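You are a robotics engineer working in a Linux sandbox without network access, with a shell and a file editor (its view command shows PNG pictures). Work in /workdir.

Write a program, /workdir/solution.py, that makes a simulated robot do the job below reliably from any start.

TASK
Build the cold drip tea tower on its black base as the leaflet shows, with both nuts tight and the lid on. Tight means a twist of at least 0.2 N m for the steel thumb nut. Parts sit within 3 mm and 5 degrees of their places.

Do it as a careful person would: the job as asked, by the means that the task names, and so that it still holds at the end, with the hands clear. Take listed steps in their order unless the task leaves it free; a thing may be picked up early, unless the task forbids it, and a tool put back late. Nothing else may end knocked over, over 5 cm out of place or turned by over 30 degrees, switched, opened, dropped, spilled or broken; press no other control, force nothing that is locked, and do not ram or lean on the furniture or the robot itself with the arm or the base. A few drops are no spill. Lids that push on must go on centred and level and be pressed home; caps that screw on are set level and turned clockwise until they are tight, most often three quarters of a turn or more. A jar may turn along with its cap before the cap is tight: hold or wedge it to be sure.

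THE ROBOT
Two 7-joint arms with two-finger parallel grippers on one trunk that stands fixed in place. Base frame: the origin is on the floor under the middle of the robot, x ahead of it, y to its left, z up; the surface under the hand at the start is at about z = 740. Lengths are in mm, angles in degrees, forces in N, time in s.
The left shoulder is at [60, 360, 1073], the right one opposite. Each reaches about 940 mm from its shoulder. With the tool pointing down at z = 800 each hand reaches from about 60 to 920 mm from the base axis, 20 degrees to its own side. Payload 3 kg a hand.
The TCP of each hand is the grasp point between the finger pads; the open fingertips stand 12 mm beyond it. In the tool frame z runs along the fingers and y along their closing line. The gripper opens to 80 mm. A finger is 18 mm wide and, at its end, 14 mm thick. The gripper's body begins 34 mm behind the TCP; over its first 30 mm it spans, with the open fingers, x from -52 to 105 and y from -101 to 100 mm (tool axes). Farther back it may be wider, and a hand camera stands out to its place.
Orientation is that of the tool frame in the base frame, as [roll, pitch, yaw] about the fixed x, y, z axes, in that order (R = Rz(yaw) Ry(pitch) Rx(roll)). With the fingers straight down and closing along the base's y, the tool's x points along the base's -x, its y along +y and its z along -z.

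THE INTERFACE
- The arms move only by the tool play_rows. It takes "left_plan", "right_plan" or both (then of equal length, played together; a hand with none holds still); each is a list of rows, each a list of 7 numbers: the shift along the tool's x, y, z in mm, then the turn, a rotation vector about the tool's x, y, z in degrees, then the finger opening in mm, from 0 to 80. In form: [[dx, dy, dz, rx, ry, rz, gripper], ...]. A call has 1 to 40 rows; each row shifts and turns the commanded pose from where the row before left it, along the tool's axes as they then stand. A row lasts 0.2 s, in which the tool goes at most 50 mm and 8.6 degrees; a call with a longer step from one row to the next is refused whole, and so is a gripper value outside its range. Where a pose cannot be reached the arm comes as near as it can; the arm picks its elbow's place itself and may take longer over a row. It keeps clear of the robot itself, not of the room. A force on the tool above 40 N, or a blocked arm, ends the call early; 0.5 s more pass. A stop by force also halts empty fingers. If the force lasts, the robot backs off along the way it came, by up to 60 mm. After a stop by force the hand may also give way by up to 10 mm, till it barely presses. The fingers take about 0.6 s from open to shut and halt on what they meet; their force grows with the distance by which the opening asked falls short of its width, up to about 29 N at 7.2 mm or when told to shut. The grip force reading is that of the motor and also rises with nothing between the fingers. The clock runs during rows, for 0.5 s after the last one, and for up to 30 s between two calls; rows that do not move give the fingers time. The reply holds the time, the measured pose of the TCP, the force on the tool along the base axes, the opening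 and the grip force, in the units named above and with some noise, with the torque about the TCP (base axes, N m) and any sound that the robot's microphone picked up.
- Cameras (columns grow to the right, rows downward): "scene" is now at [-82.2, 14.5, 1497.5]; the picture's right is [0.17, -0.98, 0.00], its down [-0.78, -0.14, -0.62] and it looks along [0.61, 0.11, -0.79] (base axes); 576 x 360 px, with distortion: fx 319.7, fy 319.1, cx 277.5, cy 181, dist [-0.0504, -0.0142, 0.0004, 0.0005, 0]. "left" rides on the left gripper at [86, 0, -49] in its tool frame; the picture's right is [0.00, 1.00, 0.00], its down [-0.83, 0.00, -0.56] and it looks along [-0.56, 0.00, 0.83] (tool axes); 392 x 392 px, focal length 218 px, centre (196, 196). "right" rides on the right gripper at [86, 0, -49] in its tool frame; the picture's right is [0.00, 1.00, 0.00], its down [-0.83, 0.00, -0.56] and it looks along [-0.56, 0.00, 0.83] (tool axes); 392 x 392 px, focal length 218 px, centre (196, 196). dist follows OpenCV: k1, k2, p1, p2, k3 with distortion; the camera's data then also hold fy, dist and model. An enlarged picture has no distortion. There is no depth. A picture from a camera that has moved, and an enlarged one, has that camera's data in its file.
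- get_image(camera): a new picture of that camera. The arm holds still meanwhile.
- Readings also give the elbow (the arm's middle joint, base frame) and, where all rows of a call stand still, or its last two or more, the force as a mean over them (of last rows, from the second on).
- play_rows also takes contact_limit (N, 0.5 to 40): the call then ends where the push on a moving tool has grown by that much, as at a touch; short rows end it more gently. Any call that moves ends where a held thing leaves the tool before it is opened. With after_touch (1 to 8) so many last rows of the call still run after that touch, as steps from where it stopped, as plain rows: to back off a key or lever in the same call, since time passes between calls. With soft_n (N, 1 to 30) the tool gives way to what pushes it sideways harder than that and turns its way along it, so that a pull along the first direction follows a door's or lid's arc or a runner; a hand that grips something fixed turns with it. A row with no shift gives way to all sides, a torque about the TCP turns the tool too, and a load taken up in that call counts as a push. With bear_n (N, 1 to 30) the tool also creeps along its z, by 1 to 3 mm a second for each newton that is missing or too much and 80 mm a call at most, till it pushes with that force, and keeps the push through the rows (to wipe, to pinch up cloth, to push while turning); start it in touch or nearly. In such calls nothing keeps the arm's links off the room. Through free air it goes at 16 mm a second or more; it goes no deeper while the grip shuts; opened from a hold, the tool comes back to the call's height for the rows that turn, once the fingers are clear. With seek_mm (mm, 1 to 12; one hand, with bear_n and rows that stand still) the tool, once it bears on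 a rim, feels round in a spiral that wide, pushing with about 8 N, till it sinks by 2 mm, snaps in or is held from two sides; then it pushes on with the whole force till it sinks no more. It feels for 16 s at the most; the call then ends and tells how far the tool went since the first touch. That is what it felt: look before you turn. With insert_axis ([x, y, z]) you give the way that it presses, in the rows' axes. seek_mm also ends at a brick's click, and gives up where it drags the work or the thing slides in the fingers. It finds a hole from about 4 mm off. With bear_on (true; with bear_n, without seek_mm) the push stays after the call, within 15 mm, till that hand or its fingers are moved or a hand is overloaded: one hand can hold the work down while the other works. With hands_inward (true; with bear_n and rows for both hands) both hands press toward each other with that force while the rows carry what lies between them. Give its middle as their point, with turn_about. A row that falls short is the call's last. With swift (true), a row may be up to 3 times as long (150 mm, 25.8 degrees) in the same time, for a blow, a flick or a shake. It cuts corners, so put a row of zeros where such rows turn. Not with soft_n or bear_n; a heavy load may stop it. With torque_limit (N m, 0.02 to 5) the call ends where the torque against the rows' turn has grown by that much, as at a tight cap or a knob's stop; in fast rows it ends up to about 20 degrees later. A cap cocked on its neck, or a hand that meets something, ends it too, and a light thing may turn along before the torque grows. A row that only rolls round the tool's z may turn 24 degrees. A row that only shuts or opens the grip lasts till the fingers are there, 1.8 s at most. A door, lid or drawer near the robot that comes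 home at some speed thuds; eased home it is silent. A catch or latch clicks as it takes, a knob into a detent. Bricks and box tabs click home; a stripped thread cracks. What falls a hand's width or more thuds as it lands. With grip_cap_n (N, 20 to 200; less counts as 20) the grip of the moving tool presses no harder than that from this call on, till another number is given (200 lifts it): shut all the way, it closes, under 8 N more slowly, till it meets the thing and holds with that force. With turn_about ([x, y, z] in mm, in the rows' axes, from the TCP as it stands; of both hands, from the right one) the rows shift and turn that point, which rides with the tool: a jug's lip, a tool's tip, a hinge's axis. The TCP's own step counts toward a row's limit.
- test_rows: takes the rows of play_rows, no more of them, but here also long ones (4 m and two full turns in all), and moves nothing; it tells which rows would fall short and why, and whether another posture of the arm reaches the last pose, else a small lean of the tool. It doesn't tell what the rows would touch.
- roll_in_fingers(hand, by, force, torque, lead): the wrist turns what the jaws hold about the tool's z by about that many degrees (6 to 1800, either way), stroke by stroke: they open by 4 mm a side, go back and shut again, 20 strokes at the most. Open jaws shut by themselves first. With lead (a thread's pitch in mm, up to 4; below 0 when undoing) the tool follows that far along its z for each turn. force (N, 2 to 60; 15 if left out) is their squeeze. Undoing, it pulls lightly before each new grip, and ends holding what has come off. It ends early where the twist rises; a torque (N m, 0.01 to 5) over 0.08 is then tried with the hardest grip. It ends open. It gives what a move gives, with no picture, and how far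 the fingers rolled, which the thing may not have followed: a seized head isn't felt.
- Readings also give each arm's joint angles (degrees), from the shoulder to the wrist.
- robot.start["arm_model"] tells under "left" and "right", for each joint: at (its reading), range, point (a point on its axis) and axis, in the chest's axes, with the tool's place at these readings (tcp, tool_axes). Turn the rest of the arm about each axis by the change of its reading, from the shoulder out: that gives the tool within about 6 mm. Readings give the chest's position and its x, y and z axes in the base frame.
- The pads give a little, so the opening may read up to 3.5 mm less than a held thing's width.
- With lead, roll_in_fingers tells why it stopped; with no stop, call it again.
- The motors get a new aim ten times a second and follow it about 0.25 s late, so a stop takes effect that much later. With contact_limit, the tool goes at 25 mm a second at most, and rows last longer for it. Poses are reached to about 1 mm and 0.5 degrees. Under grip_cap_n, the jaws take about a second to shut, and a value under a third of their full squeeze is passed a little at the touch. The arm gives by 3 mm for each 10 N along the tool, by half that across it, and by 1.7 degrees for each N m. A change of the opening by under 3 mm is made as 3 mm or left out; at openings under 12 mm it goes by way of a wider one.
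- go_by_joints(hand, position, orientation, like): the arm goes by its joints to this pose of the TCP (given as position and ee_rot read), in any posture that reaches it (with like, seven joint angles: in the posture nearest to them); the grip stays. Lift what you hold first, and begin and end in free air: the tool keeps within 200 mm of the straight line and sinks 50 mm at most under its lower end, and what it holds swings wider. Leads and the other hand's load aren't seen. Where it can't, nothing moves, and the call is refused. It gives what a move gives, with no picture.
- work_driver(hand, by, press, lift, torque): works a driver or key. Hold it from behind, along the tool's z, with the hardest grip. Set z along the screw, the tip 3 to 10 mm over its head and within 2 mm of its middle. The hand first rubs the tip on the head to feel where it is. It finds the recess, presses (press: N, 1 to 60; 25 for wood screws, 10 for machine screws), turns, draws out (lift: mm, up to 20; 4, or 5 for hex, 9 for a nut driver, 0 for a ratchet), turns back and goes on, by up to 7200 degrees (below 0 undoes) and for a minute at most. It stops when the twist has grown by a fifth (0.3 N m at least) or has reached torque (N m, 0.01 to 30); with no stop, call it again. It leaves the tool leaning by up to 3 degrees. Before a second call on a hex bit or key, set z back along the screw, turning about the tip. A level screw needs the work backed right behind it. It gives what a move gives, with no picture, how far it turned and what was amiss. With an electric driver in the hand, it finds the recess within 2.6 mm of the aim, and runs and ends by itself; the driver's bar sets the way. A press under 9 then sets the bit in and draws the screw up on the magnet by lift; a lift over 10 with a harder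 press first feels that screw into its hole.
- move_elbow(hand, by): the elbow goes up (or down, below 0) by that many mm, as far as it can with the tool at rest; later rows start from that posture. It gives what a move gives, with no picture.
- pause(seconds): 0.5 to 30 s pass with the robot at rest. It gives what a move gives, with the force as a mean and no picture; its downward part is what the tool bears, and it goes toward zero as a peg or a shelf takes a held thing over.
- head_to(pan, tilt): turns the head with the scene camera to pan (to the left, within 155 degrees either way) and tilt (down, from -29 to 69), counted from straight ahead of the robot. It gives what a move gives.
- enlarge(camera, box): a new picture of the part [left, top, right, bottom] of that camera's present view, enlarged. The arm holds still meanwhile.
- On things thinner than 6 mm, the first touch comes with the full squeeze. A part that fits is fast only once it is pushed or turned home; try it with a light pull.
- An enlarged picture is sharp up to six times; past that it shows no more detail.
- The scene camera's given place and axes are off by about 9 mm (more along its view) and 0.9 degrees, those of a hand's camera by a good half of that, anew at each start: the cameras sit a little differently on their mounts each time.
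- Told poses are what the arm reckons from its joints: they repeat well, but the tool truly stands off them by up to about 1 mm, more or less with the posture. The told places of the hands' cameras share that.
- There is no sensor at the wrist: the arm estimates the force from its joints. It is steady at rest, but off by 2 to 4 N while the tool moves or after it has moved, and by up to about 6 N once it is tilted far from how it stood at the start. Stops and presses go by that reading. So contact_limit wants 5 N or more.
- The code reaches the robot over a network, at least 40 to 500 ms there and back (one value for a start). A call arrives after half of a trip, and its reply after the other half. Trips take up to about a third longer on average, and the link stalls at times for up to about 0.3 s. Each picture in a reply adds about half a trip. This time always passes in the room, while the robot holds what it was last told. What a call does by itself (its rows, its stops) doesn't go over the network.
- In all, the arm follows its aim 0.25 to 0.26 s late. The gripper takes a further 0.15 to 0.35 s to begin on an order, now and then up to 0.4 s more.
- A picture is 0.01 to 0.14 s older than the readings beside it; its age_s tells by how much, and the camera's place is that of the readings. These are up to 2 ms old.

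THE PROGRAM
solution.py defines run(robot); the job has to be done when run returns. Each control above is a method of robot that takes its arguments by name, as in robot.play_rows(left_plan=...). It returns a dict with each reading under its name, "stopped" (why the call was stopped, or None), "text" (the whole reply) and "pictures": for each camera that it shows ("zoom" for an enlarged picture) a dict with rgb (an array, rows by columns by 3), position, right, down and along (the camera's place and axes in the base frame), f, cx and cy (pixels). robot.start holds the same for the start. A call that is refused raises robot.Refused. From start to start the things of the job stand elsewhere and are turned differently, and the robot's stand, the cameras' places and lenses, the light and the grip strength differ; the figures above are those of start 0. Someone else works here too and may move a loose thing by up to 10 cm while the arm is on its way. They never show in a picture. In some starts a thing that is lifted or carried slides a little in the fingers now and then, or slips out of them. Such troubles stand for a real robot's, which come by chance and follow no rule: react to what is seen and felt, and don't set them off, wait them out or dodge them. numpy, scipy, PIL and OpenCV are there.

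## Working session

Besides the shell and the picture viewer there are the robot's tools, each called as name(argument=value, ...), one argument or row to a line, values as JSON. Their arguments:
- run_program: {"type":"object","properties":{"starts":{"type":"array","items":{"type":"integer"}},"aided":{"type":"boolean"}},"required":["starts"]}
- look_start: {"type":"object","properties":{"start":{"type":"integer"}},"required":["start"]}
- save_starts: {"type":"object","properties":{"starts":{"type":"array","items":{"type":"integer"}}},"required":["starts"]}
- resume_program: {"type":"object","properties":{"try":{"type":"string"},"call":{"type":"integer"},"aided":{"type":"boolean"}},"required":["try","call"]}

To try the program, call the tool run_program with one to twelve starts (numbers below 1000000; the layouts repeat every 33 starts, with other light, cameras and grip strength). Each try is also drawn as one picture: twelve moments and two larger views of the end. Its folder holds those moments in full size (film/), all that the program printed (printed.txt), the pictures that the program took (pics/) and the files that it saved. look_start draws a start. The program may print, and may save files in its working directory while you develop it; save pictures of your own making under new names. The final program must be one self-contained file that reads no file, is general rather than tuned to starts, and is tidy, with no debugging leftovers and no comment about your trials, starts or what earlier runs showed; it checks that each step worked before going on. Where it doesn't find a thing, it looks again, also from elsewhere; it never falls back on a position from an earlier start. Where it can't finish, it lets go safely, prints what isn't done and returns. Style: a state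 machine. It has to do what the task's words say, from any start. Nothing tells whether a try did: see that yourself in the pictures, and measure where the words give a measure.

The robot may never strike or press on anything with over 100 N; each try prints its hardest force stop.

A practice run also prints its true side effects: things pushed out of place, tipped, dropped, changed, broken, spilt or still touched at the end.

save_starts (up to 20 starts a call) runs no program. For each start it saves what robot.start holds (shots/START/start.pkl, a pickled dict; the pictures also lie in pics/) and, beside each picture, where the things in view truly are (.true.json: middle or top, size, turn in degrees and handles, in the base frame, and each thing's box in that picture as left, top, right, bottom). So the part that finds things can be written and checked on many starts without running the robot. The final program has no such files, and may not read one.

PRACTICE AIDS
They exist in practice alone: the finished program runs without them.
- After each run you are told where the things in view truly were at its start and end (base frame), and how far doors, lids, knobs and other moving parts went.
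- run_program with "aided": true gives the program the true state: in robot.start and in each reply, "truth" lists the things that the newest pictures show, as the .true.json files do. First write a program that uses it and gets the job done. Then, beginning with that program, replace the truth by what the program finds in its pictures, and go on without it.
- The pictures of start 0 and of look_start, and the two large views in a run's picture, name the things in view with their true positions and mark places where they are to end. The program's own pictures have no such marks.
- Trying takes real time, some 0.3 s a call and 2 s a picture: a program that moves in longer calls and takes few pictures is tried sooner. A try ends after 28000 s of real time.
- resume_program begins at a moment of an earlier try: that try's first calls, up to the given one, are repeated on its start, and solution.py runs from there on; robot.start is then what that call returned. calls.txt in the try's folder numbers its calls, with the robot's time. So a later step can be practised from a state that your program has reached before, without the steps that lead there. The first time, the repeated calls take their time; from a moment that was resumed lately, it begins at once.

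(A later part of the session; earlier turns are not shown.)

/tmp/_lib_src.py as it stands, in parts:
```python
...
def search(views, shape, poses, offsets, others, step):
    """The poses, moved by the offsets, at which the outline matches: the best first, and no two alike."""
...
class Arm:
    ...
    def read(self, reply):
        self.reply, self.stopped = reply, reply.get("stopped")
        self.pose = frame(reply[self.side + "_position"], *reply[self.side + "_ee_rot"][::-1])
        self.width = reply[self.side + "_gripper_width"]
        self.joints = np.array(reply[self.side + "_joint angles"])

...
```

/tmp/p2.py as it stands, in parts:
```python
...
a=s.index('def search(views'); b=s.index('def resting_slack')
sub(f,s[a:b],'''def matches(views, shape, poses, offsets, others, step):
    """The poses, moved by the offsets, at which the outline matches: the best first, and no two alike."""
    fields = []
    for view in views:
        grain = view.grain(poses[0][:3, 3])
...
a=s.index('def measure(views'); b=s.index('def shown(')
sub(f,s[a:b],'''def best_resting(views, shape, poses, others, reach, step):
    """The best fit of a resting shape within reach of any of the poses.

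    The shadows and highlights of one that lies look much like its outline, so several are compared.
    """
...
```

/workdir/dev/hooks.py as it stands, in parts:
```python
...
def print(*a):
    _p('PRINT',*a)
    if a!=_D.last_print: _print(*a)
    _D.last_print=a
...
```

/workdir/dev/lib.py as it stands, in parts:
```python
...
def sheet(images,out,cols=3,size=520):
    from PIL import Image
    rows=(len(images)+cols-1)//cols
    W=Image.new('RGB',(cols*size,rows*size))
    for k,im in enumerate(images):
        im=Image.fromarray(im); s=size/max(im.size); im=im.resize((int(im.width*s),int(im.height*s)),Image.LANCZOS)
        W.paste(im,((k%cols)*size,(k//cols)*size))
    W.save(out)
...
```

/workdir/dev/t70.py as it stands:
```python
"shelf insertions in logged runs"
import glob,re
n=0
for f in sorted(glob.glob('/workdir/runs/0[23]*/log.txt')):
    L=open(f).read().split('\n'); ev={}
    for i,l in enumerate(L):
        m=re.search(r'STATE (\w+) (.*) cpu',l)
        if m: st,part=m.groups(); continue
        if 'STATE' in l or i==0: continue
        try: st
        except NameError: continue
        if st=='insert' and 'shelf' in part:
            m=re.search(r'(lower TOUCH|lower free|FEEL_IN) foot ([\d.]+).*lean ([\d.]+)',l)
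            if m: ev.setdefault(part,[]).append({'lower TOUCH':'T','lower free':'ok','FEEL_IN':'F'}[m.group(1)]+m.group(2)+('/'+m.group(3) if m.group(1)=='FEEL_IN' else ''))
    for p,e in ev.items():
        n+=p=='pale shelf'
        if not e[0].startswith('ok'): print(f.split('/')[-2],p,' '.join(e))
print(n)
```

```bash
cd /workdir; python3 dev/t70.py | grep 040_; awk '/STATE choose pale shelf/{p=1} /STATE choose first nut/{p=0} p' runs/040_start144/log.txt | grep -v -e go_by_joints -e ' rows' -e 'STATE insert' -e 'STATE align' -e 'STATE draw_out' | cut -c1-200 | head -150
```

```text
[ 542.7 c269] STATE choose pale shelf cpu 49 pics 67
[ 542.7 c269]   choose pale shelf left direct w 58 tilt 0 gap 8 ease 32 [793.74 143.56 753.72] part lean 0
[ 542.7 c269] STATE approach pale shelf cpu 49 pics 67
[ 552.9 c273]   accept confirm pale shelf True q [1.] col 0.97 [793.85 143.45 739.15] yaw 8.89 lean 0.01 moved [ 0.12 -0.12  0.43] 
[ 552.9 c274] STATE grasp pale shelf cpu 49 pics 69
[ 558.5 c276]   lower free 
[ 558.5 c277]   accept confirm pale shelf True q [0.99] col 0.94 [793.58 143.48 739.26] yaw 8.88 lean 0.03 moved [-0.28  0.03  0.1 ] 
[ 558.5 c277]   steer err [ 0.17 -0.02 -0.04] [ 0.12 -0.12  0.28]
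[ 563.0 c278]   lower free 
[ 563.0 c279]   accept confirm pale shelf True q [0.91] col 0.88 [793.45 143.72 739.63] yaw 8.88 lean 0.04 moved [-0.12  0.24  0.37] 
[ 564.8 c280]   steer err [-0.36 -0.38  0.03] [ 0.12 -0.13  0.18]
[ 567.7 c282] STATE lift pale shelf cpu 49 pics 71
[ 570.1 c283] STATE carry pale shelf cpu 49 pics 71
[ 574.7 c285] PRINT carry, pale shelf: the part has left the fingers
[ 574.7 c285] STATE recover pale shelf cpu 50 pics 71
[ 578.8 c288] STATE survey pale shelf cpu 50 pics 71
[ 628.9 c328]   accept confirm base True q [0.75] col 0.42 [561.93  13.68 740.  ] yaw 124.80 lean 0.00 moved [ 0.29 -0.13 -0.  ] 
[ 628.9 c328]   accept confirm first nut True q [0.67] col 0.75 [426.79  -4.33 740.08] yaw -0.85 lean 0.00 moved [-3.12 -1.34  0.48] 
[ 628.9 c328]   accept find pale shelf True q [0.48 0.46 0.46 0.28] col 0.95 [458.08 -72.12 739.31] yaw 149.00 lean 0.00 moved  
[ 628.9 c328]   leaflet [746.11 326.14 740.79] yaw -1.82 lean 0.02 
[ 628.9 c328] STATE choose pale shelf cpu 67 pics 87
[ 628.9 c328]   choose pale shelf left direct w 58 tilt 0 gap 6 ease 45 [458.08 -72.12 754.31] part lean 0
[ 628.9 c328] STATE approach pale shelf cpu 67 pics 87
[ 655.4 c332]   accept inspect pale shelf True q [0.71 0.7 ] col 0.97 [457.46 -71.94 738.75] yaw 149.13 lean 0.00 moved [-0.62  0.18 -0.56] 
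[ 655.4 c333]   accept confirm first nut True q [0.51] col 0.42 [425.45  -4.26 739.61] yaw 9.37 lean 0.00 moved [-4.46 -1.28  0.02] 
[ 655.4 c333]   accept confirm blue glass True q [0.66] col 0.90 [410.47 177.31 738.4 ] yaw 0.00 lean 0.01 moved [-0.38  2.1  -0.44] 
[ 655.4 c333] STATE grasp pale shelf cpu 67 pics 89
[ 668.8 c336]   lower free 
[ 668.8 c337]   accept inspect pale shelf True q [0.52 0.51] col 0.90 [457.19 -71.65 739.55] yaw 149.28 lean 0.01 moved [-0.26  0.29  0.8 ] 
[ 668.8 c337]   steer err [0.3  0.35 1.15] [-0.17  0.11  0.18]
[ 673.4 c338]   lower free 
[ 673.4 c339]   accept confirm pale shelf True q [0.45] col 0.72 [462.56 -62.16 739.62] yaw 149.14 lean 0.01 moved [5.36 9.49 0.07] 
[ 678.3 c340] STATE choose pale shelf cpu 68 pics 91
[ 678.3 c340]   choose pale shelf left direct w 16 tilt 0 gap 16 ease 58 [451.73 -80.29 754.12] part lean 0
[ 678.3 c340] STATE approach pale shelf cpu 68 pics 91
[ 685.6 c343]   accept inspect pale shelf True q [0.73 0.28] col 0.97 [458.22 -72.27 738.72] yaw 149.23 lean 0.01 moved [ -4.34 -10.11  -0.9 ] 
[ 685.6 c344]   accept confirm first nut True q [0.83] col 0.99 [427.78  -4.   739.66] yaw -0.40 lean 0.00 moved [-2.13 -1.02  0.06] 
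[ 685.6 c344] STATE choose pale shelf cpu 69 pics 93
[ 685.6 c344]   choose pale shelf left direct w 58 tilt 0 gap 6 ease 46 [458.22 -72.27 753.72] part lean 0
[ 685.6 c344] STATE approach pale shelf cpu 69 pics 93
[ 694.4 c347]   accept inspect pale shelf True q [0.72 0.72] col 0.97 [456.88 -71.98 738.23] yaw 149.17 lean 0.00 moved [-1.33  0.29 -0.49] 
[ 694.4 c348]   accept confirm first nut True q [0.49] col 0.50 [426.61  -3.26 739.61] yaw 3.95 lean 0.00 moved [-3.29 -0.27  0.02] 
[ 694.4 c348]   accept confirm blue glass True q [0.65] col 0.89 [409.6  177.37 738.43] yaw 0.00 lean 0.01 moved [-1.24  2.17 -0.41] 
[ 694.4 c348] STATE grasp pale shelf cpu 70 pics 95
[ 707.9 c351]   lower free 
[ 707.9 c352]   accept inspect pale shelf True q [0.52 0.5 ] col 0.89 [457.44 -71.93 739.3 ] yaw 149.27 lean 0.01 moved [0.56 0.05 1.07] 
[ 709.9 c353]   steer err [-0.16 -0.33  0.8 ] [-0.08  0.06  0.07]
[ 713.5 c354]   lower free 
[ 713.5 c355]   accept confirm pale shelf True q [0.4] col 0.70 [462.48 -62.35 739.39] yaw 149.06 lean 0.01 moved [5.04 9.58 0.09] 
[ 718.3 c356] STATE choose pale shelf cpu 70 pics 97
[ 718.3 c356]   choose pale shelf left direct w 16 tilt 0 gap 16 ease 58 [451.63 -80.46 753.89] part lean 0
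[ 718.3 c356] STATE approach pale shelf cpu 70 pics 97
[ 727.6 c361]   accept inspect pale shelf True q [0.71 0.27] col 0.97 [457.95 -72.2  738.76] yaw 149.24 lean 0.00 moved [-4.53 -9.85 -0.64] 
[ 727.6 c362]   accept confirm first nut True q [0.86] col 0.98 [427.33  -3.98 739.66] yaw -0.80 lean 0.00 moved [-2.58 -1.    0.07] 
[ 727.6 c362]   accept confirm lid True q [0.62] col 0.87 [ 696.1  -172.12  740.27] yaw -0.00 lean 0.00 moved [-1.76  1.57  0.08] 
[ 727.6 c362] STATE choose pale shelf cpu 71 pics 99
[ 727.6 c362]   choose pale shelf left direct w 58 tilt 0 gap 6 ease 46 [457.95 -72.2  753.76] part lean 0
[ 727.6 c362] STATE approach pale shelf cpu 71 pics 99
[ 736.4 c365]   accept inspect pale shelf True q [0.72 0.71] col 0.97 [457.14 -72.13 738.25] yaw 149.18 lean 0.00 moved [-0.81  0.07 -0.5 ] 
[ 736.4 c366]   accept confirm first nut True q [0.53] col 0.45 [425.14  -4.09 739.61] yaw 4.74 lean 0.00 moved [-4.77 -1.1   0.02] 
[ 736.4 c366]   accept confirm blue glass True q [0.64] col 0.90 [410.46 177.67 738.43] yaw 0.00 lean 0.01 moved [-0.39  2.47 -0.42] 
[ 736.4 c366] STATE grasp pale shelf cpu 71 pics 101
[ 749.8 c369]   lower free 
[ 749.8 c370]   accept inspect pale shelf True q [0.51 0.5 ] col 0.89 [457.15 -71.99 738.31] yaw 149.30 lean 0.00 moved [0.02 0.14 0.06] 
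[ 749.8 c370]   steer err [-0.15 -0.29 -0.19] [-0.  -0.  -0.1]
[ 754.5 c371]   lower free 
[ 754.5 c372]   accept confirm pale shelf True q [0.43] col 0.69 [463.35 -61.17 738.18] yaw 149.14 lean 0.00 moved [ 6.19 10.82 -0.13] 
[ 759.4 c373] STATE choose pale shelf cpu 72 pics 103
[ 759.4 c373]   choose pale shelf left direct w 16 tilt 0 gap 15 ease 58 [452.52 -79.29 752.68] part lean 0
[ 759.4 c373] STATE approach pale shelf cpu 72 pics 103
[ 766.5 c376]   accept inspect pale shelf True q [0.72 0.31] col 0.96 [458.2  -72.24 737.95] yaw 149.25 lean 0.00 moved [ -5.14 -11.07  -0.23] 
[ 766.5 c377]   accept confirm first nut True q [0.85] col 0.99 [427.6   -3.91 739.67] yaw -0.70 lean 0.00 moved [-2.31 -0.93  0.07] 
[ 766.5 c377]   accept confirm lid True q [0.58] col 0.88 [ 696.42 -172.03  740.27] yaw -0.00 lean 0.00 moved [-1.44  1.66  0.09] 
[ 766.5 c377] STATE choose pale shelf cpu 73 pics 105
[ 766.5 c377]   choose pale shelf left direct w 58 tilt 0 gap 6 ease 46 [458.2  -72.24 752.95] part lean 0
[ 766.5 c377] STATE approach pale shelf cpu 73 pics 105
[ 775.1 c380]   accept inspect pale shelf True q [0.73 0.73] col 0.97 [457.2  -72.   737.69] yaw 149.21 lean 0.00 moved [-1.    0.24 -0.26] 
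[ 775.1 c381]   accept confirm first nut True q [0.53] col 0.37 [425.19  -4.17 739.63] yaw 8.95 lean 0.00 moved [-4.72 -1.18  0.03] 
[ 775.1 c381]   accept confirm blue glass True q [0.71] col 0.90 [410.   177.58 738.45] yaw 0.00 lean 0.01 moved [-0.84  2.37 -0.39] 
[ 775.1 c381] STATE grasp pale shelf cpu 73 pics 107
[ 788.4 c384]   lower free 
[ 788.4 c385]   accept inspect pale shelf True q [0.51 0.51] col 0.89 [457.16 -72.11 738.78] yaw 149.24 lean 0.01 moved [-0.04 -0.11  1.09] 
[ 788.4 c385]   steer err [ 0.26 -0.41  0.28] [-0.05 -0.08 -0.16]
[ 792.9 c386]   lower free 
[ 792.9 c387]   accept confirm pale shelf True q [0.46] col 0.68 [456.96 -72.09 738.78] yaw 149.26 lean 0.01 moved [-0.2   0.02 -0.  ] 
[ 792.9 c387]   steer err [ 0.26  0.11 -0.22] [-0.05 -0.08 -0.14]
[ 796.0 c389] STATE lift pale shelf cpu 74 pics 109
[ 800.3 c390] STATE carry pale shelf cpu 74 pics 109
[ 807.0 c394]   held pale shelf q 0.51 foot [ 0.67  0.65 14.14] moved [ 0.47  0.65 -1.08] turn [ 0.06  0.76 -0.32] 
[ 808.8 c395]   accept confirm base True q [0.7] col 0.77 [561.78  13.73 740.  ] yaw 124.80 lean 0.00 moved [-0.15  0.05 -0.  ] 
[ 813.0 c397]   lower free foot 230.9 (entry 224.0 seat 196.0) off [-0.36  0.02] lean 0.2 yaw -0.1
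[ 813.0 c398]   held pale shelf q 0.49 foot [ 0.7   0.65 14.1 ] moved [ 0.04  0.   -0.05] turn [ 0.09  0.13 -0.06] 
[ 817.3 c401]   steer err [-0.28 -0.04 -0.1 ] [0.1  0.24 0.01]
[ 822.5 c402]   lower TOUCH foot 212.7 (entry 224.0 seat 196.0) off [-0.11 -1.27] lean 0.8 yaw -0.0
[ 828.3 c403]   FEEL_IN foot 206.9 (entry 224.0 seat 196.0) off [ 0.29 -1.94] lean 2.0 yaw 0.5 stopped in row 2 (left hand): it sank and bears again, or is held from two sides; the commanded pose is n
[ 828.3 c404]   held pale shelf q 0.47 foot [ 0.63  0.78 14.32] moved [-0.08  0.12  0.23] turn [-0.02 -1.01  0.06] 
[ 833.0 c407]   held pale shelf q 0.44 foot [ 0.57  0.85 14.4 ] moved [-0.06  0.07  0.08] turn [ 0.01 -0.14  0.05] 
[ 839.7 c412]   steer err [ 0.44  0.22 -0.2 ] [ 0.05 -0.14  0.12]
[ 844.0 c413]   lower TOUCH foot 217.2 (entry 224.0 seat 196.0) off [0.31 0.1 ] lean 0.2 yaw -0.1
[ 848.1 c414]   FEEL_IN foot 206.8 (entry 224.0 seat 196.0) off [-0.7  -2.05] lean 1.8 yaw 0.4 stopped in row 2 (left hand): it sank and bears again, or is held from two sides; the commanded pose is n
[ 848.1 c415]   held pale shelf q 0.47 foot [ 0.91  0.53 13.88] moved [ 0.34 -0.32 -0.52] turn [0.1  1.09 0.7 ] 
[ 852.7 c418]   held pale shelf q 0.49 foot [ 0.9   0.52 13.82] moved [-0.01 -0.01 -0.06] turn [ 0.1   0.7  -0.44] 
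[ 855.5 c420]   steer err [ 0.14  0.25 -0.46] [-0.02 -0.19 -0.13]
[ 860.0 c421]   lower TOUCH foot 217.4 (entry 224.0 seat 196.0) off [-0.28 -0.49] lean 0.2 yaw 0.1
[ 863.8 c422]   FEEL_IN foot 207.6 (entry 224.0 seat 196.0) off [-0.63 -1.71] lean 0.5 yaw 0.1 stopped in row 2 (left hand): it sank and bears again, or is held from two sides; the commanded pose is n
[ 863.8 c423]   held pale shelf q 0.56 foot [ 1.07  0.5  13.83] moved [ 0.17 -0.01  0.01] turn [ 0.15  1.25 -0.71] 
[ 868.5 c426]   held pale shelf q 0.51 foot [ 1.11  0.49 13.83] moved [ 0.05 -0.01 -0.  ] turn [ 0.16  0.17 -0.09] 
[ 872.7 c429]   steer err [ 0.11 -0.09  0.06] [-0.07  0.21 -0.05]
[ 877.2 c430]   lower TOUCH foot 215.9 (entry 224.0 seat 196.0) off [ 0.6  -0.53] lean 0.2 yaw 0.1
[ 884.2 c431]   FEEL_IN foot 207.1 (entry 224.0 seat 196.0) off [ 1.07 -2.66] lean 1.7 yaw 2.0 stopped in row 2 (left hand): it sank and bears again, or is held from two sides; the commanded pose is n
[ 884.2 c432]   held pale shelf q 0.52 foot [ 1.47  0.18 13.54] moved [ 0.36 -0.32 -0.29] turn [0.27 1.3  0.1 ] 
[ 888.7 c435]   held pale shelf q 0.54 foot [ 1.53  0.11 13.47] moved [ 0.06 -0.06 -0.07] turn [ 0.19  0.4  -0.16] 
[ 891.9 c437]   steer err [-0.07  0.17 -0.15] [ 0.05 -0.15  0.08]
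[ 896.0 c438]   lower TOUCH foot 217.5 (entry 224.0 seat 196.0) off [-0.78  0.22] lean 0.2 yaw -0.1
[ 901.1 c439]   FEEL_IN foot 212.7 (entry 224.0 seat 196.0) off [ 0.34 -0.85] lean 1.5 yaw 0.3 stopped in row 2 (left hand): it sank and bears again, or is held from two sides; the commanded pose is n
[ 901.1 c440]   held pale shelf q 0.53 foot [ 1.37  0.2  13.67] moved [-0.16  0.09  0.2 ] turn [-0.05 -1.29 -0.14] 
[ 905.3 c443]   held pale shelf q 0.53 foot [ 1.33  0.11 13.47] moved [-0.04 -0.09 -0.2 ] turn [ 0.13 -0.18  0.05] 
[ 908.6 c445]   steer err [ 0.36 -0.08 -0.38] [ 0.    0.07 -0.09]
[ 913.0 c446]   lower TOUCH foot 218.0 (entry 224.0 seat 196.0) off [1.14 1.12] lean 0.1 yaw 0.1
[ 916.8 c447]   FEEL_IN foot 212.9 (entry 224.0 seat 196.0) off [-0.32 -0.81] lean 1.4 yaw -0.1 stopped in row 2 (left hand): it sank and bears again, or is held from two sides; the commanded pose is 
[ 916.8 c448]   held pale shelf q 0.50 foot [ 1.01  0.12 14.04] moved [-0.32  0.01  0.57] turn [-0.06 -2.05  0.11] 
[ 921.0 c451]   held pale shelf q 0.51 foot [ 0.95  0.28 14.36] moved [-0.06  0.16  0.32] turn [-0.11 -0.27  0.09] 
[ 925.1 c454]   steer err [ 0.21 -0.06 -0.23] [ 0.12  0.11 -0.05]
[ 930.4 c455]   lower TOUCH foot 212.9 (entry 224.0 seat 196.0) off [ 0.41 -2.17] lean 0.6 yaw 0.2
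[ 935.8 c456]   FEEL_IN foot 207.3 (entry 224.0 seat 196.0) off [ 0.36 -3.56] lean 1.4 yaw 1.3 stopped in row 2 (left hand): it sank and bears again, or is held from two sides; the commanded pose is n
[ 935.8 c457]   held pale shelf q 0.53 foot [ 1.09  0.39 14.81] moved [0.14 0.11 0.45] turn [-0.    0.14  0.17] 
[ 940.6 c460]   held pale shelf q 0.48 foot [ 1.07  0.46 14.95] moved [-0.02  0.07  0.14] turn [ 0.05 -0.    0.01] 
[ 947.5 c465]   steer err [-0.2  -0.43  0.25] [-0.25  0.05  0.03]
[ 951.8 c466]   lower TOUCH foot 216.4 (entry 224.0 seat 196.0) off [-2.01 -0.53] lean 0.3 yaw -0.1
[ 961.3 c467]   FEEL_IN foot 211.8 (entry 224.0 seat 196.0) off [ 0.26 -2.79] lean 2.0 yaw 0.1 stopped in row 2 (left hand): it sank and bears again, or is held from two sides; the commanded pose is n
[ 961.3 c468]   held pale shelf q 0.49 foot [ 0.91  0.27 15.28] moved [-0.16 -0.19  0.33] turn [-0.07 -1.28  0.09] 
[ 965.6 c470] PRINT draw_out, pale shelf: the part does not go in
[ 965.6 c470] STATE recover pale shelf cpu 78 pics 126
[ 968.3 c472] STATE carry pale shelf cpu 78 pics 126
[ 972.1 c475]   held pale shelf q 0.54 foot [ 0.83  0.12 15.08] moved [-0.08 -0.15 -0.2 ] turn [-0.05 -0.24  0.05] 
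[ 974.0 c476]   accept confirm base True q [0.72] col 0.74 [562.43  15.35 740.  ] yaw 125.03 lean 0.00 moved [0.65 1.62 0.  ] 
[ 978.3 c478]   lower free foot 231.0 (entry 224.0 seat 196.0) off [0.53 0.17] lean 0.1 yaw 0.1
[ 978.3 c479]   held pale shelf q 0.51 foot [ 0.79  0.16 15.13] moved [-0.04  0.04  0.05] turn [ 0.07 -0.1   0.08] 
[ 981.4 c481]   steer err [ 0.29 -0.17  0.11] [-0.26  0.1  -0.08]
[ 985.9 c482]   lower TOUCH foot 215.8 (entry 224.0 seat 196.0) off [-0.02 -0.35] lean 0.3 yaw -0.0
[ 989.6 c483]   FEEL_IN foot 207.5 (entry 224.0 seat 196.0) off [ 0.01 -2.18] lean 0.8 yaw 0.5 stopped in row 2 (left hand): it sank and bears again, or is held from two sides; the commanded pose is n
[ 989.6 c484]   held pale shelf q 0.53 foot [ 1.09 -0.14 14.91] moved [ 0.3  -0.3  -0.22] turn [ 0.09  1.5  -0.19] 
[ 994.2 c487]   held pale shelf q 0.51 foot [ 1.14 -0.1  15.04] moved [0.05 0.04 0.13] turn [-0.02  0.3  -0.11] 
[ 998.6 c490]   steer err [-0.06  0.12  0.26] [-0.08  0.37  0.18]
[1004.0 c491]   lower TOUCH foot 212.3 (entry 224.0 seat 196.0) off [-0.76 -0.88] lean 0.8 yaw -0.2
[1011.8 c492]   FEEL_IN foot 207.7 (entry 224.0 seat 196.0) off [-0.75 -2.01] lean 1.9 yaw 0.8 stopped in row 2 (left hand): it sank and bears again, or is held from two sides; the commanded pose is n
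[1011.8 c493]   held pale shelf q 0.53 foot [ 1.24 -0.22 15.43] moved [ 0.1  -0.12  0.39] turn [ 0.1  -0.19  0.08] 
[1016.4 c496]   held pale shelf q 0.50 foot [ 1.23 -0.09 15.62] moved [-0.01  0.13  0.19] turn [ 0.03  0.   -0.03] 
[1019.5 c498]   steer err [ 0.09  0.3  -0.47] [-0.02 -0.1   0.24]
[1024.6 c499]   lower TOUCH foot 213.5 (entry 224.0 seat 196.0) off [-1.05 -1.12] lean 0.5 yaw -0.2
```

```bash
cd /workdir && export OMP_NUM_THREADS=1 && awk '/STATE choose pale shelf/{p=1} /STATE choose first nut/{p=0} p' runs/040_start144/log.txt | grep -v -e go_by_joints -e ' rows' -e 'STATE insert' -e 'STATE align' -e 'STATE draw_out' | cut -c1-170 | sed -n 151,260p; ls runs/040_start144 | grep '^o.*pale' | tr '\n' ' '
```

```text
[1030.2 c500]   FEEL_IN foot 207.5 (entry 224.0 seat 196.0) off [-0.88 -2.12] lean 1.6 yaw 0.7 stopped in row 2 (left hand): it sank and bears again, or is held from two 
[1030.2 c501]   held pale shelf q 0.53 foot [ 1.39 -0.36 15.65] moved [ 0.16 -0.27  0.04] turn [ 0.14  0.13 -0.04] 
[1034.7 c504]   held pale shelf q 0.51 foot [ 1.38 -0.47 15.49] moved [-0.01 -0.11 -0.16] turn [-0.    0.02 -0.01] 
[1039.1 c507]   steer err [ 0.1  -0.27 -0.37] [0.07 0.03 0.28]
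[1044.7 c508]   lower TOUCH foot 212.3 (entry 224.0 seat 196.0) off [ 0.17 -1.17] lean 0.4 yaw 0.2
[1053.2 c509]   FEEL_IN foot 208.1 (entry 224.0 seat 196.0) off [-0.27 -1.06] lean 1.6 yaw 1.6 stopped in row 2 (left hand): it sank and bears again, or is held from two 
[1053.2 c510]   held pale shelf q 0.51 foot [ 1.47 -0.71 15.87] moved [ 0.1  -0.23  0.37] turn [0.07 0.08 0.15] 
[1057.8 c513]   held pale shelf q 0.52 foot [ 1.46 -0.75 15.76] moved [-0.01 -0.05 -0.11] turn [ 0.05  0.02 -0.03] 
[1064.7 c518]   steer err [ 0.55  0.01 -0.3 ] [-0.   -0.05 -0.09]
[1070.2 c519]   lower TOUCH foot 212.7 (entry 224.0 seat 196.0) off [-1.15  0.63] lean 0.5 yaw 0.2
[1075.4 c520]   FEEL_IN foot 212.5 (entry 224.0 seat 196.0) off [-1.19  0.19] lean 0.6 yaw 0.5 stopped in row 2 (left hand): it sank and bears again, or is held from two 
[1075.4 c521]   held pale shelf q 0.52 foot [ 1.29 -0.75 16.34] moved [-0.18 -0.    0.58] turn [ 0.03 -2.33 -0.2 ] 
[1079.6 c524]   held pale shelf q 0.48 foot [ 1.13 -0.63 16.53] moved [-0.15  0.13  0.19] turn [-0.07 -0.63  0.24] 
[1082.8 c526]   steer err [-0.16  0.17 -0.49] [0.22 0.26 0.12]
[1087.7 c527]   lower TOUCH foot 215.9 (entry 224.0 seat 196.0) off [0.81 0.91] lean 0.4 yaw -0.2
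[1094.6 c528]   FEEL_IN foot 207.8 (entry 224.0 seat 196.0) off [ 0.22 -0.93] lean 0.6 yaw 1.2 stopped in row 2 (left hand): it sank and bears again, or is held from two 
[1094.6 c529]   held pale shelf q 0.54 foot [ 1.13 -0.91 16.33] moved [-0.   -0.29 -0.2 ] turn [0.04 0.21 0.36] 
[1099.2 c532]   held pale shelf q 0.53 foot [ 1.13 -0.97 16.18] moved [ 0.01 -0.06 -0.15] turn [ 0.04  0.06 -0.03] 
[1103.6 c535]   steer err [-0.13 -0.02 -0.63] [ 0.01 -0.11  0.04]
[1108.7 c536]   lower TOUCH foot 212.0 (entry 224.0 seat 196.0) off [ 0.34 -2.18] lean 0.2 yaw -0.0
[1114.6 c537]   FEEL_IN foot 210.6 (entry 224.0 seat 196.0) off [ 0.03 -2.92] lean 0.2 yaw -1.0 stopped in row 2 (left hand): it sank and bears again, or is held from two
[1114.6 c538]   held pale shelf q 0.47 foot [ 1.29 -1.22 16.09] moved [ 0.16 -0.25 -0.09] turn [-0.04  0.65  0.9 ] 
[1118.9 c541]   held pale shelf q 0.53 foot [ 1.31 -1.14 16.34] moved [0.02 0.08 0.26] turn [ 0.05  0.27 -0.06] 
[1121.9 c543]   steer err [ 0.26  0.19 -0.14] [ 0.08 -0.1  -0.14]
[1126.5 c544]   lower TOUCH foot 214.7 (entry 224.0 seat 196.0) off [-1.72 -0.42] lean 0.4 yaw 0.2
[1131.7 c545]   FEEL_IN foot 208.2 (entry 224.0 seat 196.0) off [-1.47 -0.56] lean 0.4 yaw 0.3 stopped in row 2 (left hand): it sank and bears again, or is held from two 
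[1131.7 c546]   held pale shelf q 0.51 foot [ 1.36 -1.2  16.28] moved [ 0.05 -0.06 -0.07] turn [-0.02 -0.18 -0.28] 
[1136.3 c548] PRINT draw_out, pale shelf: the part does not go in
[1136.3 c548] STATE recover pale shelf cpu 82 pics 143
[1139.0 c550] STATE set_down pale shelf cpu 82 pics 143
[1139.0 c551]   held pale shelf q 0.50 foot [ 1.39 -1.23 16.19] moved [ 0.03 -0.03 -0.09] turn [-0.01  0.1  -0.07] 
[1147.4 c555]   held pale shelf q 0.48 foot [ 1.15 -0.97 16.59] moved [-0.24  0.25  0.4 ] turn [-0.04 -0.28  0.09] 
[1149.2 c556]   accept confirm first nut False q [0.39] col 0.53 [428.9   -0.53 739.63] yaw -9.82 lean 0.00 moved [-1.    2.45  0.04] 
[1149.2 c556]   accept find first nut False q [0.4] col 0.52 [429.07  -1.07 740.03] yaw 15.25 lean 0.00 moved [-0.83  1.92  0.44] 
[1157.5 c558]   lower free 
[1162.7 c561] STATE choose pale shelf cpu 84 pics 145
[1162.7 c561]   choose pale shelf left direct w 58 tilt 0 gap 47 ease 53 [ 420. -140.  755.] part lean 0
[1162.7 c561] STATE approach pale shelf cpu 84 pics 145
[1167.2 c566]   accept inspect pale shelf True q [1. 1.] col 0.89 [ 418.37 -142.17  739.48] yaw 150.65 lean 0.02 moved [-1.63 -2.17 -0.52] 
[1167.2 c567]   accept confirm first nut True q [0.84] col 1.00 [428.88  -0.9  739.78] yaw -0.41 lean 0.00 moved [-1.03  2.09  0.19] 
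[1167.2 c567] STATE grasp pale shelf cpu 84 pics 147
[1173.4 c569]   lower free 
[1173.4 c570]   accept inspect pale shelf True q [0.99 0.99] col 0.87 [ 418.55 -142.23  739.49] yaw 150.63 lean 0.04 moved [ 0.19 -0.06  0.02] 
[1173.4 c570]   steer err [-0.44 -0.24  0.59] [ 0.06 -0.1   0.03]
[1177.8 c571]   lower free 
[1177.8 c572]   accept confirm pale shelf True q [0.91] col 0.80 [ 418.67 -142.03  739.6 ] yaw 150.64 lean 0.08 moved [0.12 0.2  0.11] 
[1177.8 c572]   steer err [ 0.19 -0.24  0.5 ] [-0.01 -0.02  0.04]
[1181.2 c574] STATE lift pale shelf cpu 85 pics 149
[1183.5 c575] STATE carry pale shelf cpu 85 pics 149
[1189.7 c578]   held pale shelf q 0.93 foot [ 0.5   0.03 14.45] moved [ 0.21  0.03 -0.05] turn [ 0.13 -0.09 -0.01] 
[1189.7 c578]   accept confirm base True q [0.66] col 0.84 [562.04  14.22 740.  ] yaw 125.03 lean 0.00 moved [-0.4  -1.13  0.  ] 
[1194.3 c580]   lower free foot 231.3 (entry 224.0 seat 196.0) off [0.04 0.05] lean 0.2 yaw 0.1
[1194.3 c581]   held pale shelf q 0.96 foot [ 0.52  0.03 14.44] moved [ 0.02 -0.   -0.01] turn [0.01 0.02 0.02] 
[1196.2 c582]   steer err [ 0.17 -0.01 -0.76] [ 0.16  0.06 -0.05]
[1202.5 c583]   lower TOUCH foot 208.0 (entry 224.0 seat 196.0) off [-0.09  0.05] lean 0.2 yaw 0.2
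[1209.1 c584]   FEEL_IN foot 195.9 (entry 224.0 seat 196.0) off [-0.37 -0.32] lean 1.8 yaw 1.3 stopped in row 2 (left hand): it sank and bears again, or is held from two 
[1209.1 c584] STATE settle pale shelf cpu 85 pics 151
[1211.8 c586]   steer err [-0.35  0.07 -0.16] [ 0.11  0.14 -0.05]
[1214.4 c587]   lower free foot 195.9 (entry 224.0 seat 196.0) off [-0.57 -0.26] lean 0.2 yaw 0.1
[1214.4 c587] STATE release pale shelf cpu 85 pics 151
[1220.1 c590] STATE check pale shelf cpu 85 pics 151
[1220.1 c591]   accept confirm base True q [0.62] col 0.95 [561.6   13.76 740.  ] yaw 125.03 lean 0.00 moved [-0.44 -0.46 -0.  ] 
[1220.1 c592]   accept find_in_tower pale shelf True q [0.98] col 0.89 [562.52  14.05 935.58] yaw 125.37 lean 0.01 moved [ 0.48 -0.17 -0.42] 
[1220.1 c592]   in tower pale shelf off place [ 0.92  0.29 -0.42] lean 0.0
```

```bash
cd /workdir && python3 - <<'EOF'
exec(open('/workdir/dev/lib.py').read())
from PIL import Image
fs=['o063_find','o065_inspect','o068_inspect','o069_confirm','o093_held','o137_held']
sheet([np.array(Image.open(f'runs/040_start144/{f}_pale_shelf.jpg')) for f in fs],'v/a.png',3,620)
EOF
```

```text
(no output)
```

View /workdir/v/a.png

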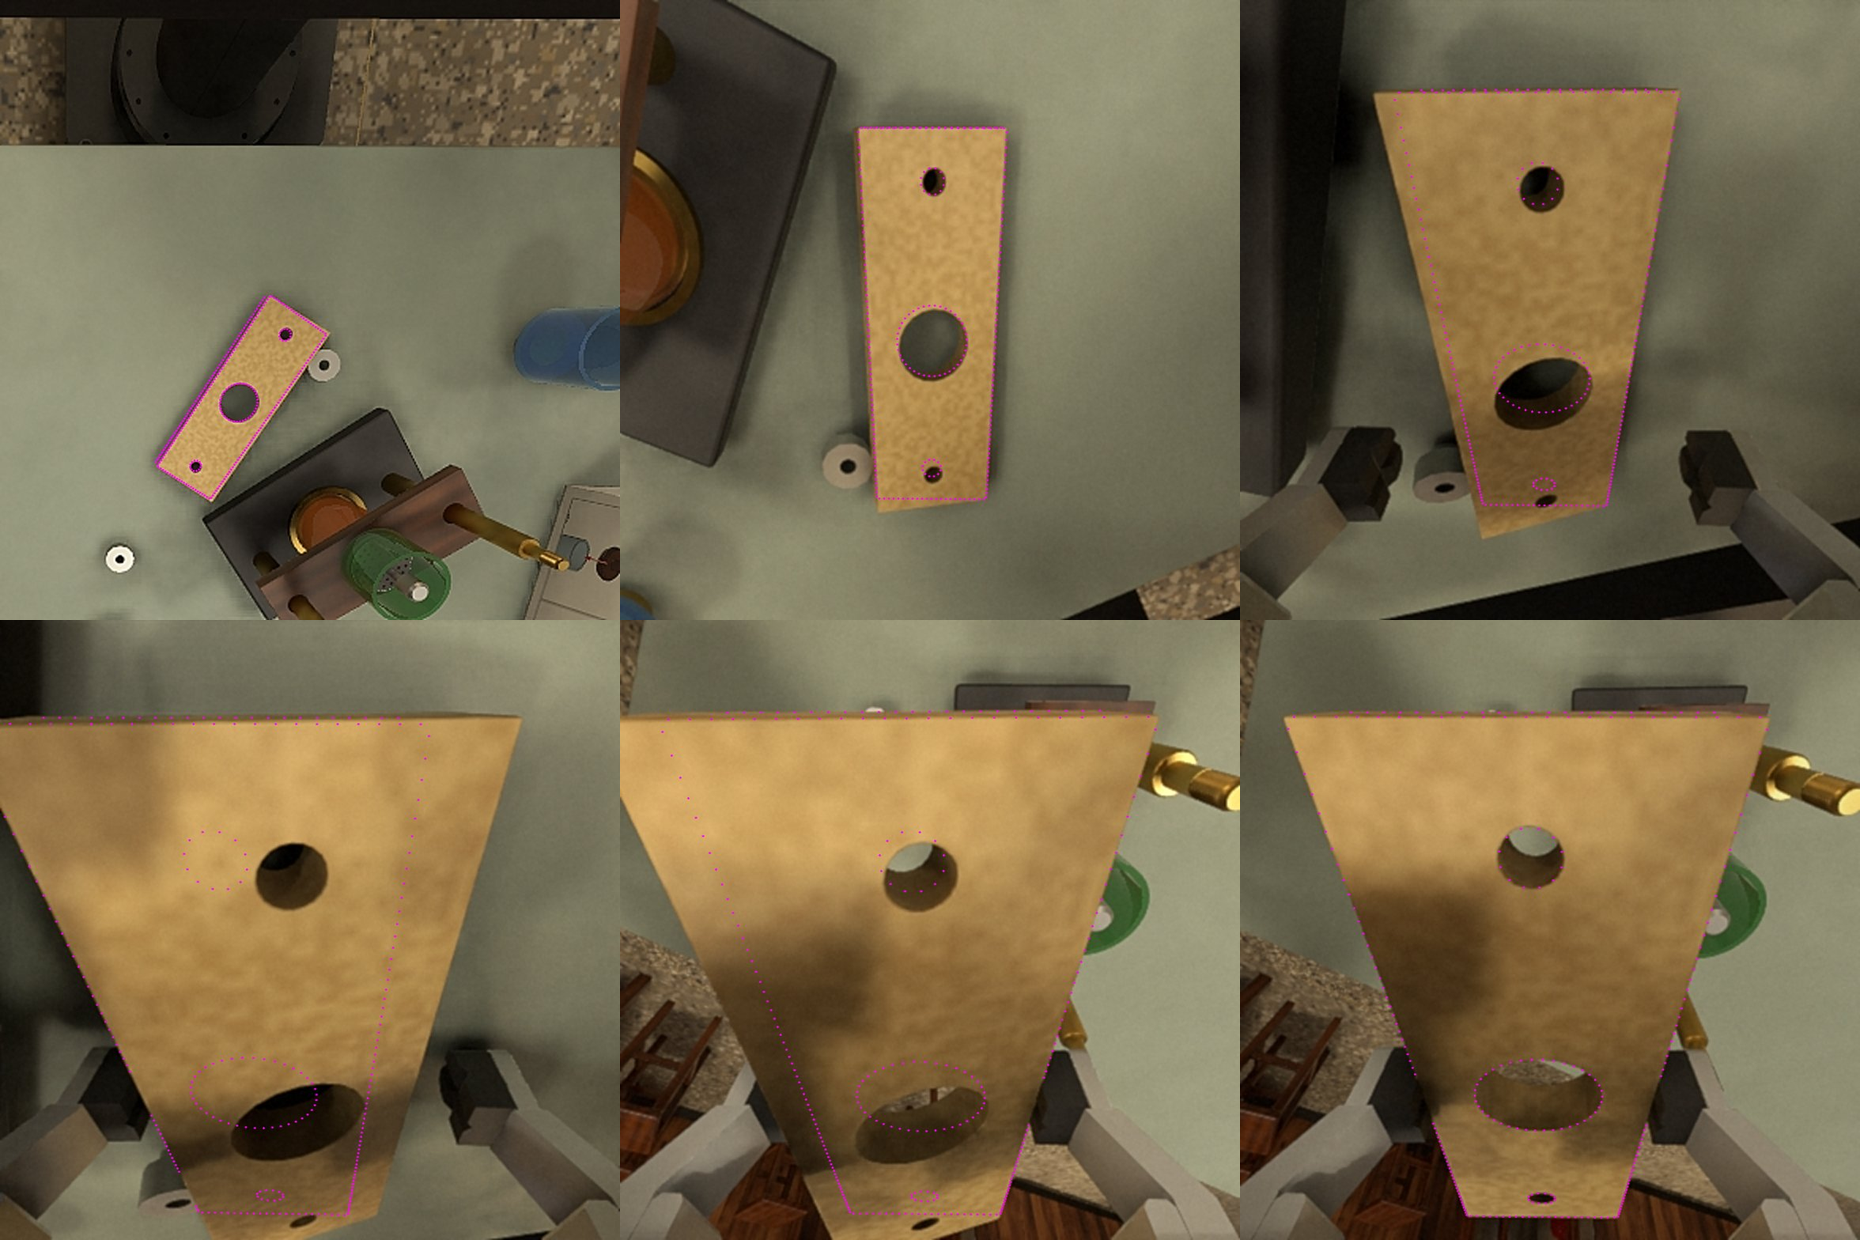

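```bash
cd /workdir && export OMP_NUM_THREADS=1 && sed -n 1,125p src/a_geometry.py | grep -n -A8 -e "def posture" -e "def frame" -e "def span" -e "def turned_by" -e "def way_out" -e "def backed"; cat > dev/t71.py <<'EOF'
"held quality in carry, per part"
import glob,re,collections,numpy as np
Q=collections.defaultdict(list)
for f in sorted(glob.glob('/workdir/runs/0[2-9]*/log.txt')):
    st=None
    for l in open(f):
        m=re.search(r'STATE (\w+) (.*) cpu',l)
        if m: st,part=m.groups(); continue
        m=re.search(r'held (.*) q ([\d.]+)',l)
        if m and st=='carry': Q[m.group(1)].append((float(m.group(2)),f.split('/')[-2]))
for k,v in Q.items(): v.sort(); print(k,len(v),np.percentile([q for q,_ in v],[5,25,50]),v[:5])
EOF
python3 dev/t71.py; ls runs/040_start144/d06[2-9]* runs/040_start144/d07*; grep -l "shelf: the part has left" runs/*/printed.txt
```

```text
42:def frame(position=(0, 0, 0), yaw=0.0, pitch=0.0, roll=0.0):
43-    return pose_of(position, Rotation.from_euler("xyz", [roll, pitch, yaw], degrees=True).as_matrix())
44-
45-
46-def inverse(pose):
47-    return pose_of(-pose[:3, :3].T @ pose[:3, 3], pose[:3, :3].T)
48-
49-
50-def apply(pose, points):
--
90:def posture(pose):
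91-    """0 for a thing that stands, 1 for one that lies, 2 for one that is upside down."""
92-    return int(lean(pose) > 10) + int(lean(pose) > 170)
93-
94-
95:def turned_by(pose, yaw):
96-    """The pose turned about the vertical through its origin."""
97-    return pose_of(pose[:3, 3], rotation(yaw * UP) @ pose[:3, :3])
98-
99-
100:def span(reach, step):
101-    count = int(reach / step)
102-    return np.arange(-count, count + 1) * step
103-
104-
105-def grid(*axes):
106-    return np.stack(np.meshgrid(*axes, indexing="ij"), -1).reshape(-1, len(axes)).astype(float)
107-
108-
--
117:def way_out(tools):
118-    """The steepest direction in which each finger stays in its own plane."""
119-    return unit(UP - tools[..., 2:3, 1] * tools[..., :3, 1])
120-
121-
122:def backed(tools, way):
123-    return shifted(tools, np.asarray(way)[..., None] * way_out(tools))
124-
125-
flask 71 [0.62 0.66 0.69] [(0.6, '039_start129'), (0.61, '021_start70'), (0.61, '036_start124'), (0.62, '020_start47'), (0.62, '020_start48')]
dark shelf 72 [0.8655 0.91   0.935 ] [(0.82, '020_start57'), (0.83, '020_start53'), (0.85, '020_start48'), (0.86, '035_start111'), (0.87, '040_start140')]
green glass 70 [0.6945 0.75   0.79  ] [(0.64, '040_start140'), (0.67, '040_start148'), (0.68, '021_start62'), (0.69, '020_start50'), (0.7, '033_start90')]
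sieve 66 [0.7325 0.78   0.805 ] [(0.7, '040_start140'), (0.72, '039_start139'), (0.73, '036_start122'), (0.73, '039_start134'), (0.74, '020_start50')]
pale shelf 69 [0.9  0.93 0.95] [(0.51, '040_start144'), (0.54, '040_start144'), (0.89, '038_start124'), (0.9, '020_start58'), (0.9, '026_start89')]
first nut 63 [0.741 0.795 0.84 ] [(0.68, '021_start68'), (0.73, '036_start119'), (0.74, '026_start79'), (0.74, '039_start128'), (0.75, '035_start117')]
second nut 57 [0.75 0.82 0.85] [(0.73, '040_start143'), (0.75, '021_start68'), (0.75, '036_start118'), (0.75, '040_start142'), (0.76, '039_start137')]
blue glass 56 [0.74   0.7775 0.81  ] [(0.73, '026_start89'), (0.74, '026_start72'), (0.74, '036_start118'), (0.74, '039_start129'), (0.75, '026_start81')]
lid 56 [0.65 0.69 0.71] [(0.54, '021_start65'), (0.63, '026_start81'), (0.65, '020_start49'), (0.65, '039_start137'), (0.66, '026_start79')]
runs/040_start144/d064_survey.pkl
runs/040_start144/d065_measure.pkl
runs/040_start144/d066_measure.pkl
runs/040_start144/d067_measure.pkl
runs/040_start144/d068_measure.pkl
runs/040_start144/d069_measure.pkl
runs/040_start144/d070_measure.pkl
runs/040_start144/d071_measure.pkl
runs/040_start144/d072_measure.pkl
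runs/040_start144/d073_measure.pkl
runs/040_start144/d074_measure.pkl
runs/040_start144/d075_measure.pkl
runs/040_start144/d076_measure.pkl
runs/040_start144/d077_measure.pkl
runs/040_start144/d078_measure.pkl
runs/040_start144/d079_measure.pkl
runs/014_start34/printed.txt
runs/017_start44/printed.txt
runs/020_start55/printed.txt
runs/021_start70/printed.txt
runs/022_start78/printed.txt
runs/022_start79/printed.txt
runs/022_start80/printed.txt
runs/026_start79/printed.txt
runs/033_start95/printed.txt
runs/034_start109/printed.txt
runs/035_start113/printed.txt
runs/035_start117/printed.txt
runs/036_start118/printed.txt
runs/036_start123/printed.txt
runs/036_start124/printed.txt
runs/036_start125/printed.txt
runs/037_start124/printed.txt
runs/040_start144/printed.txt
runs/040_start145/printed.txt
runs/040_start148/printed.txt
```

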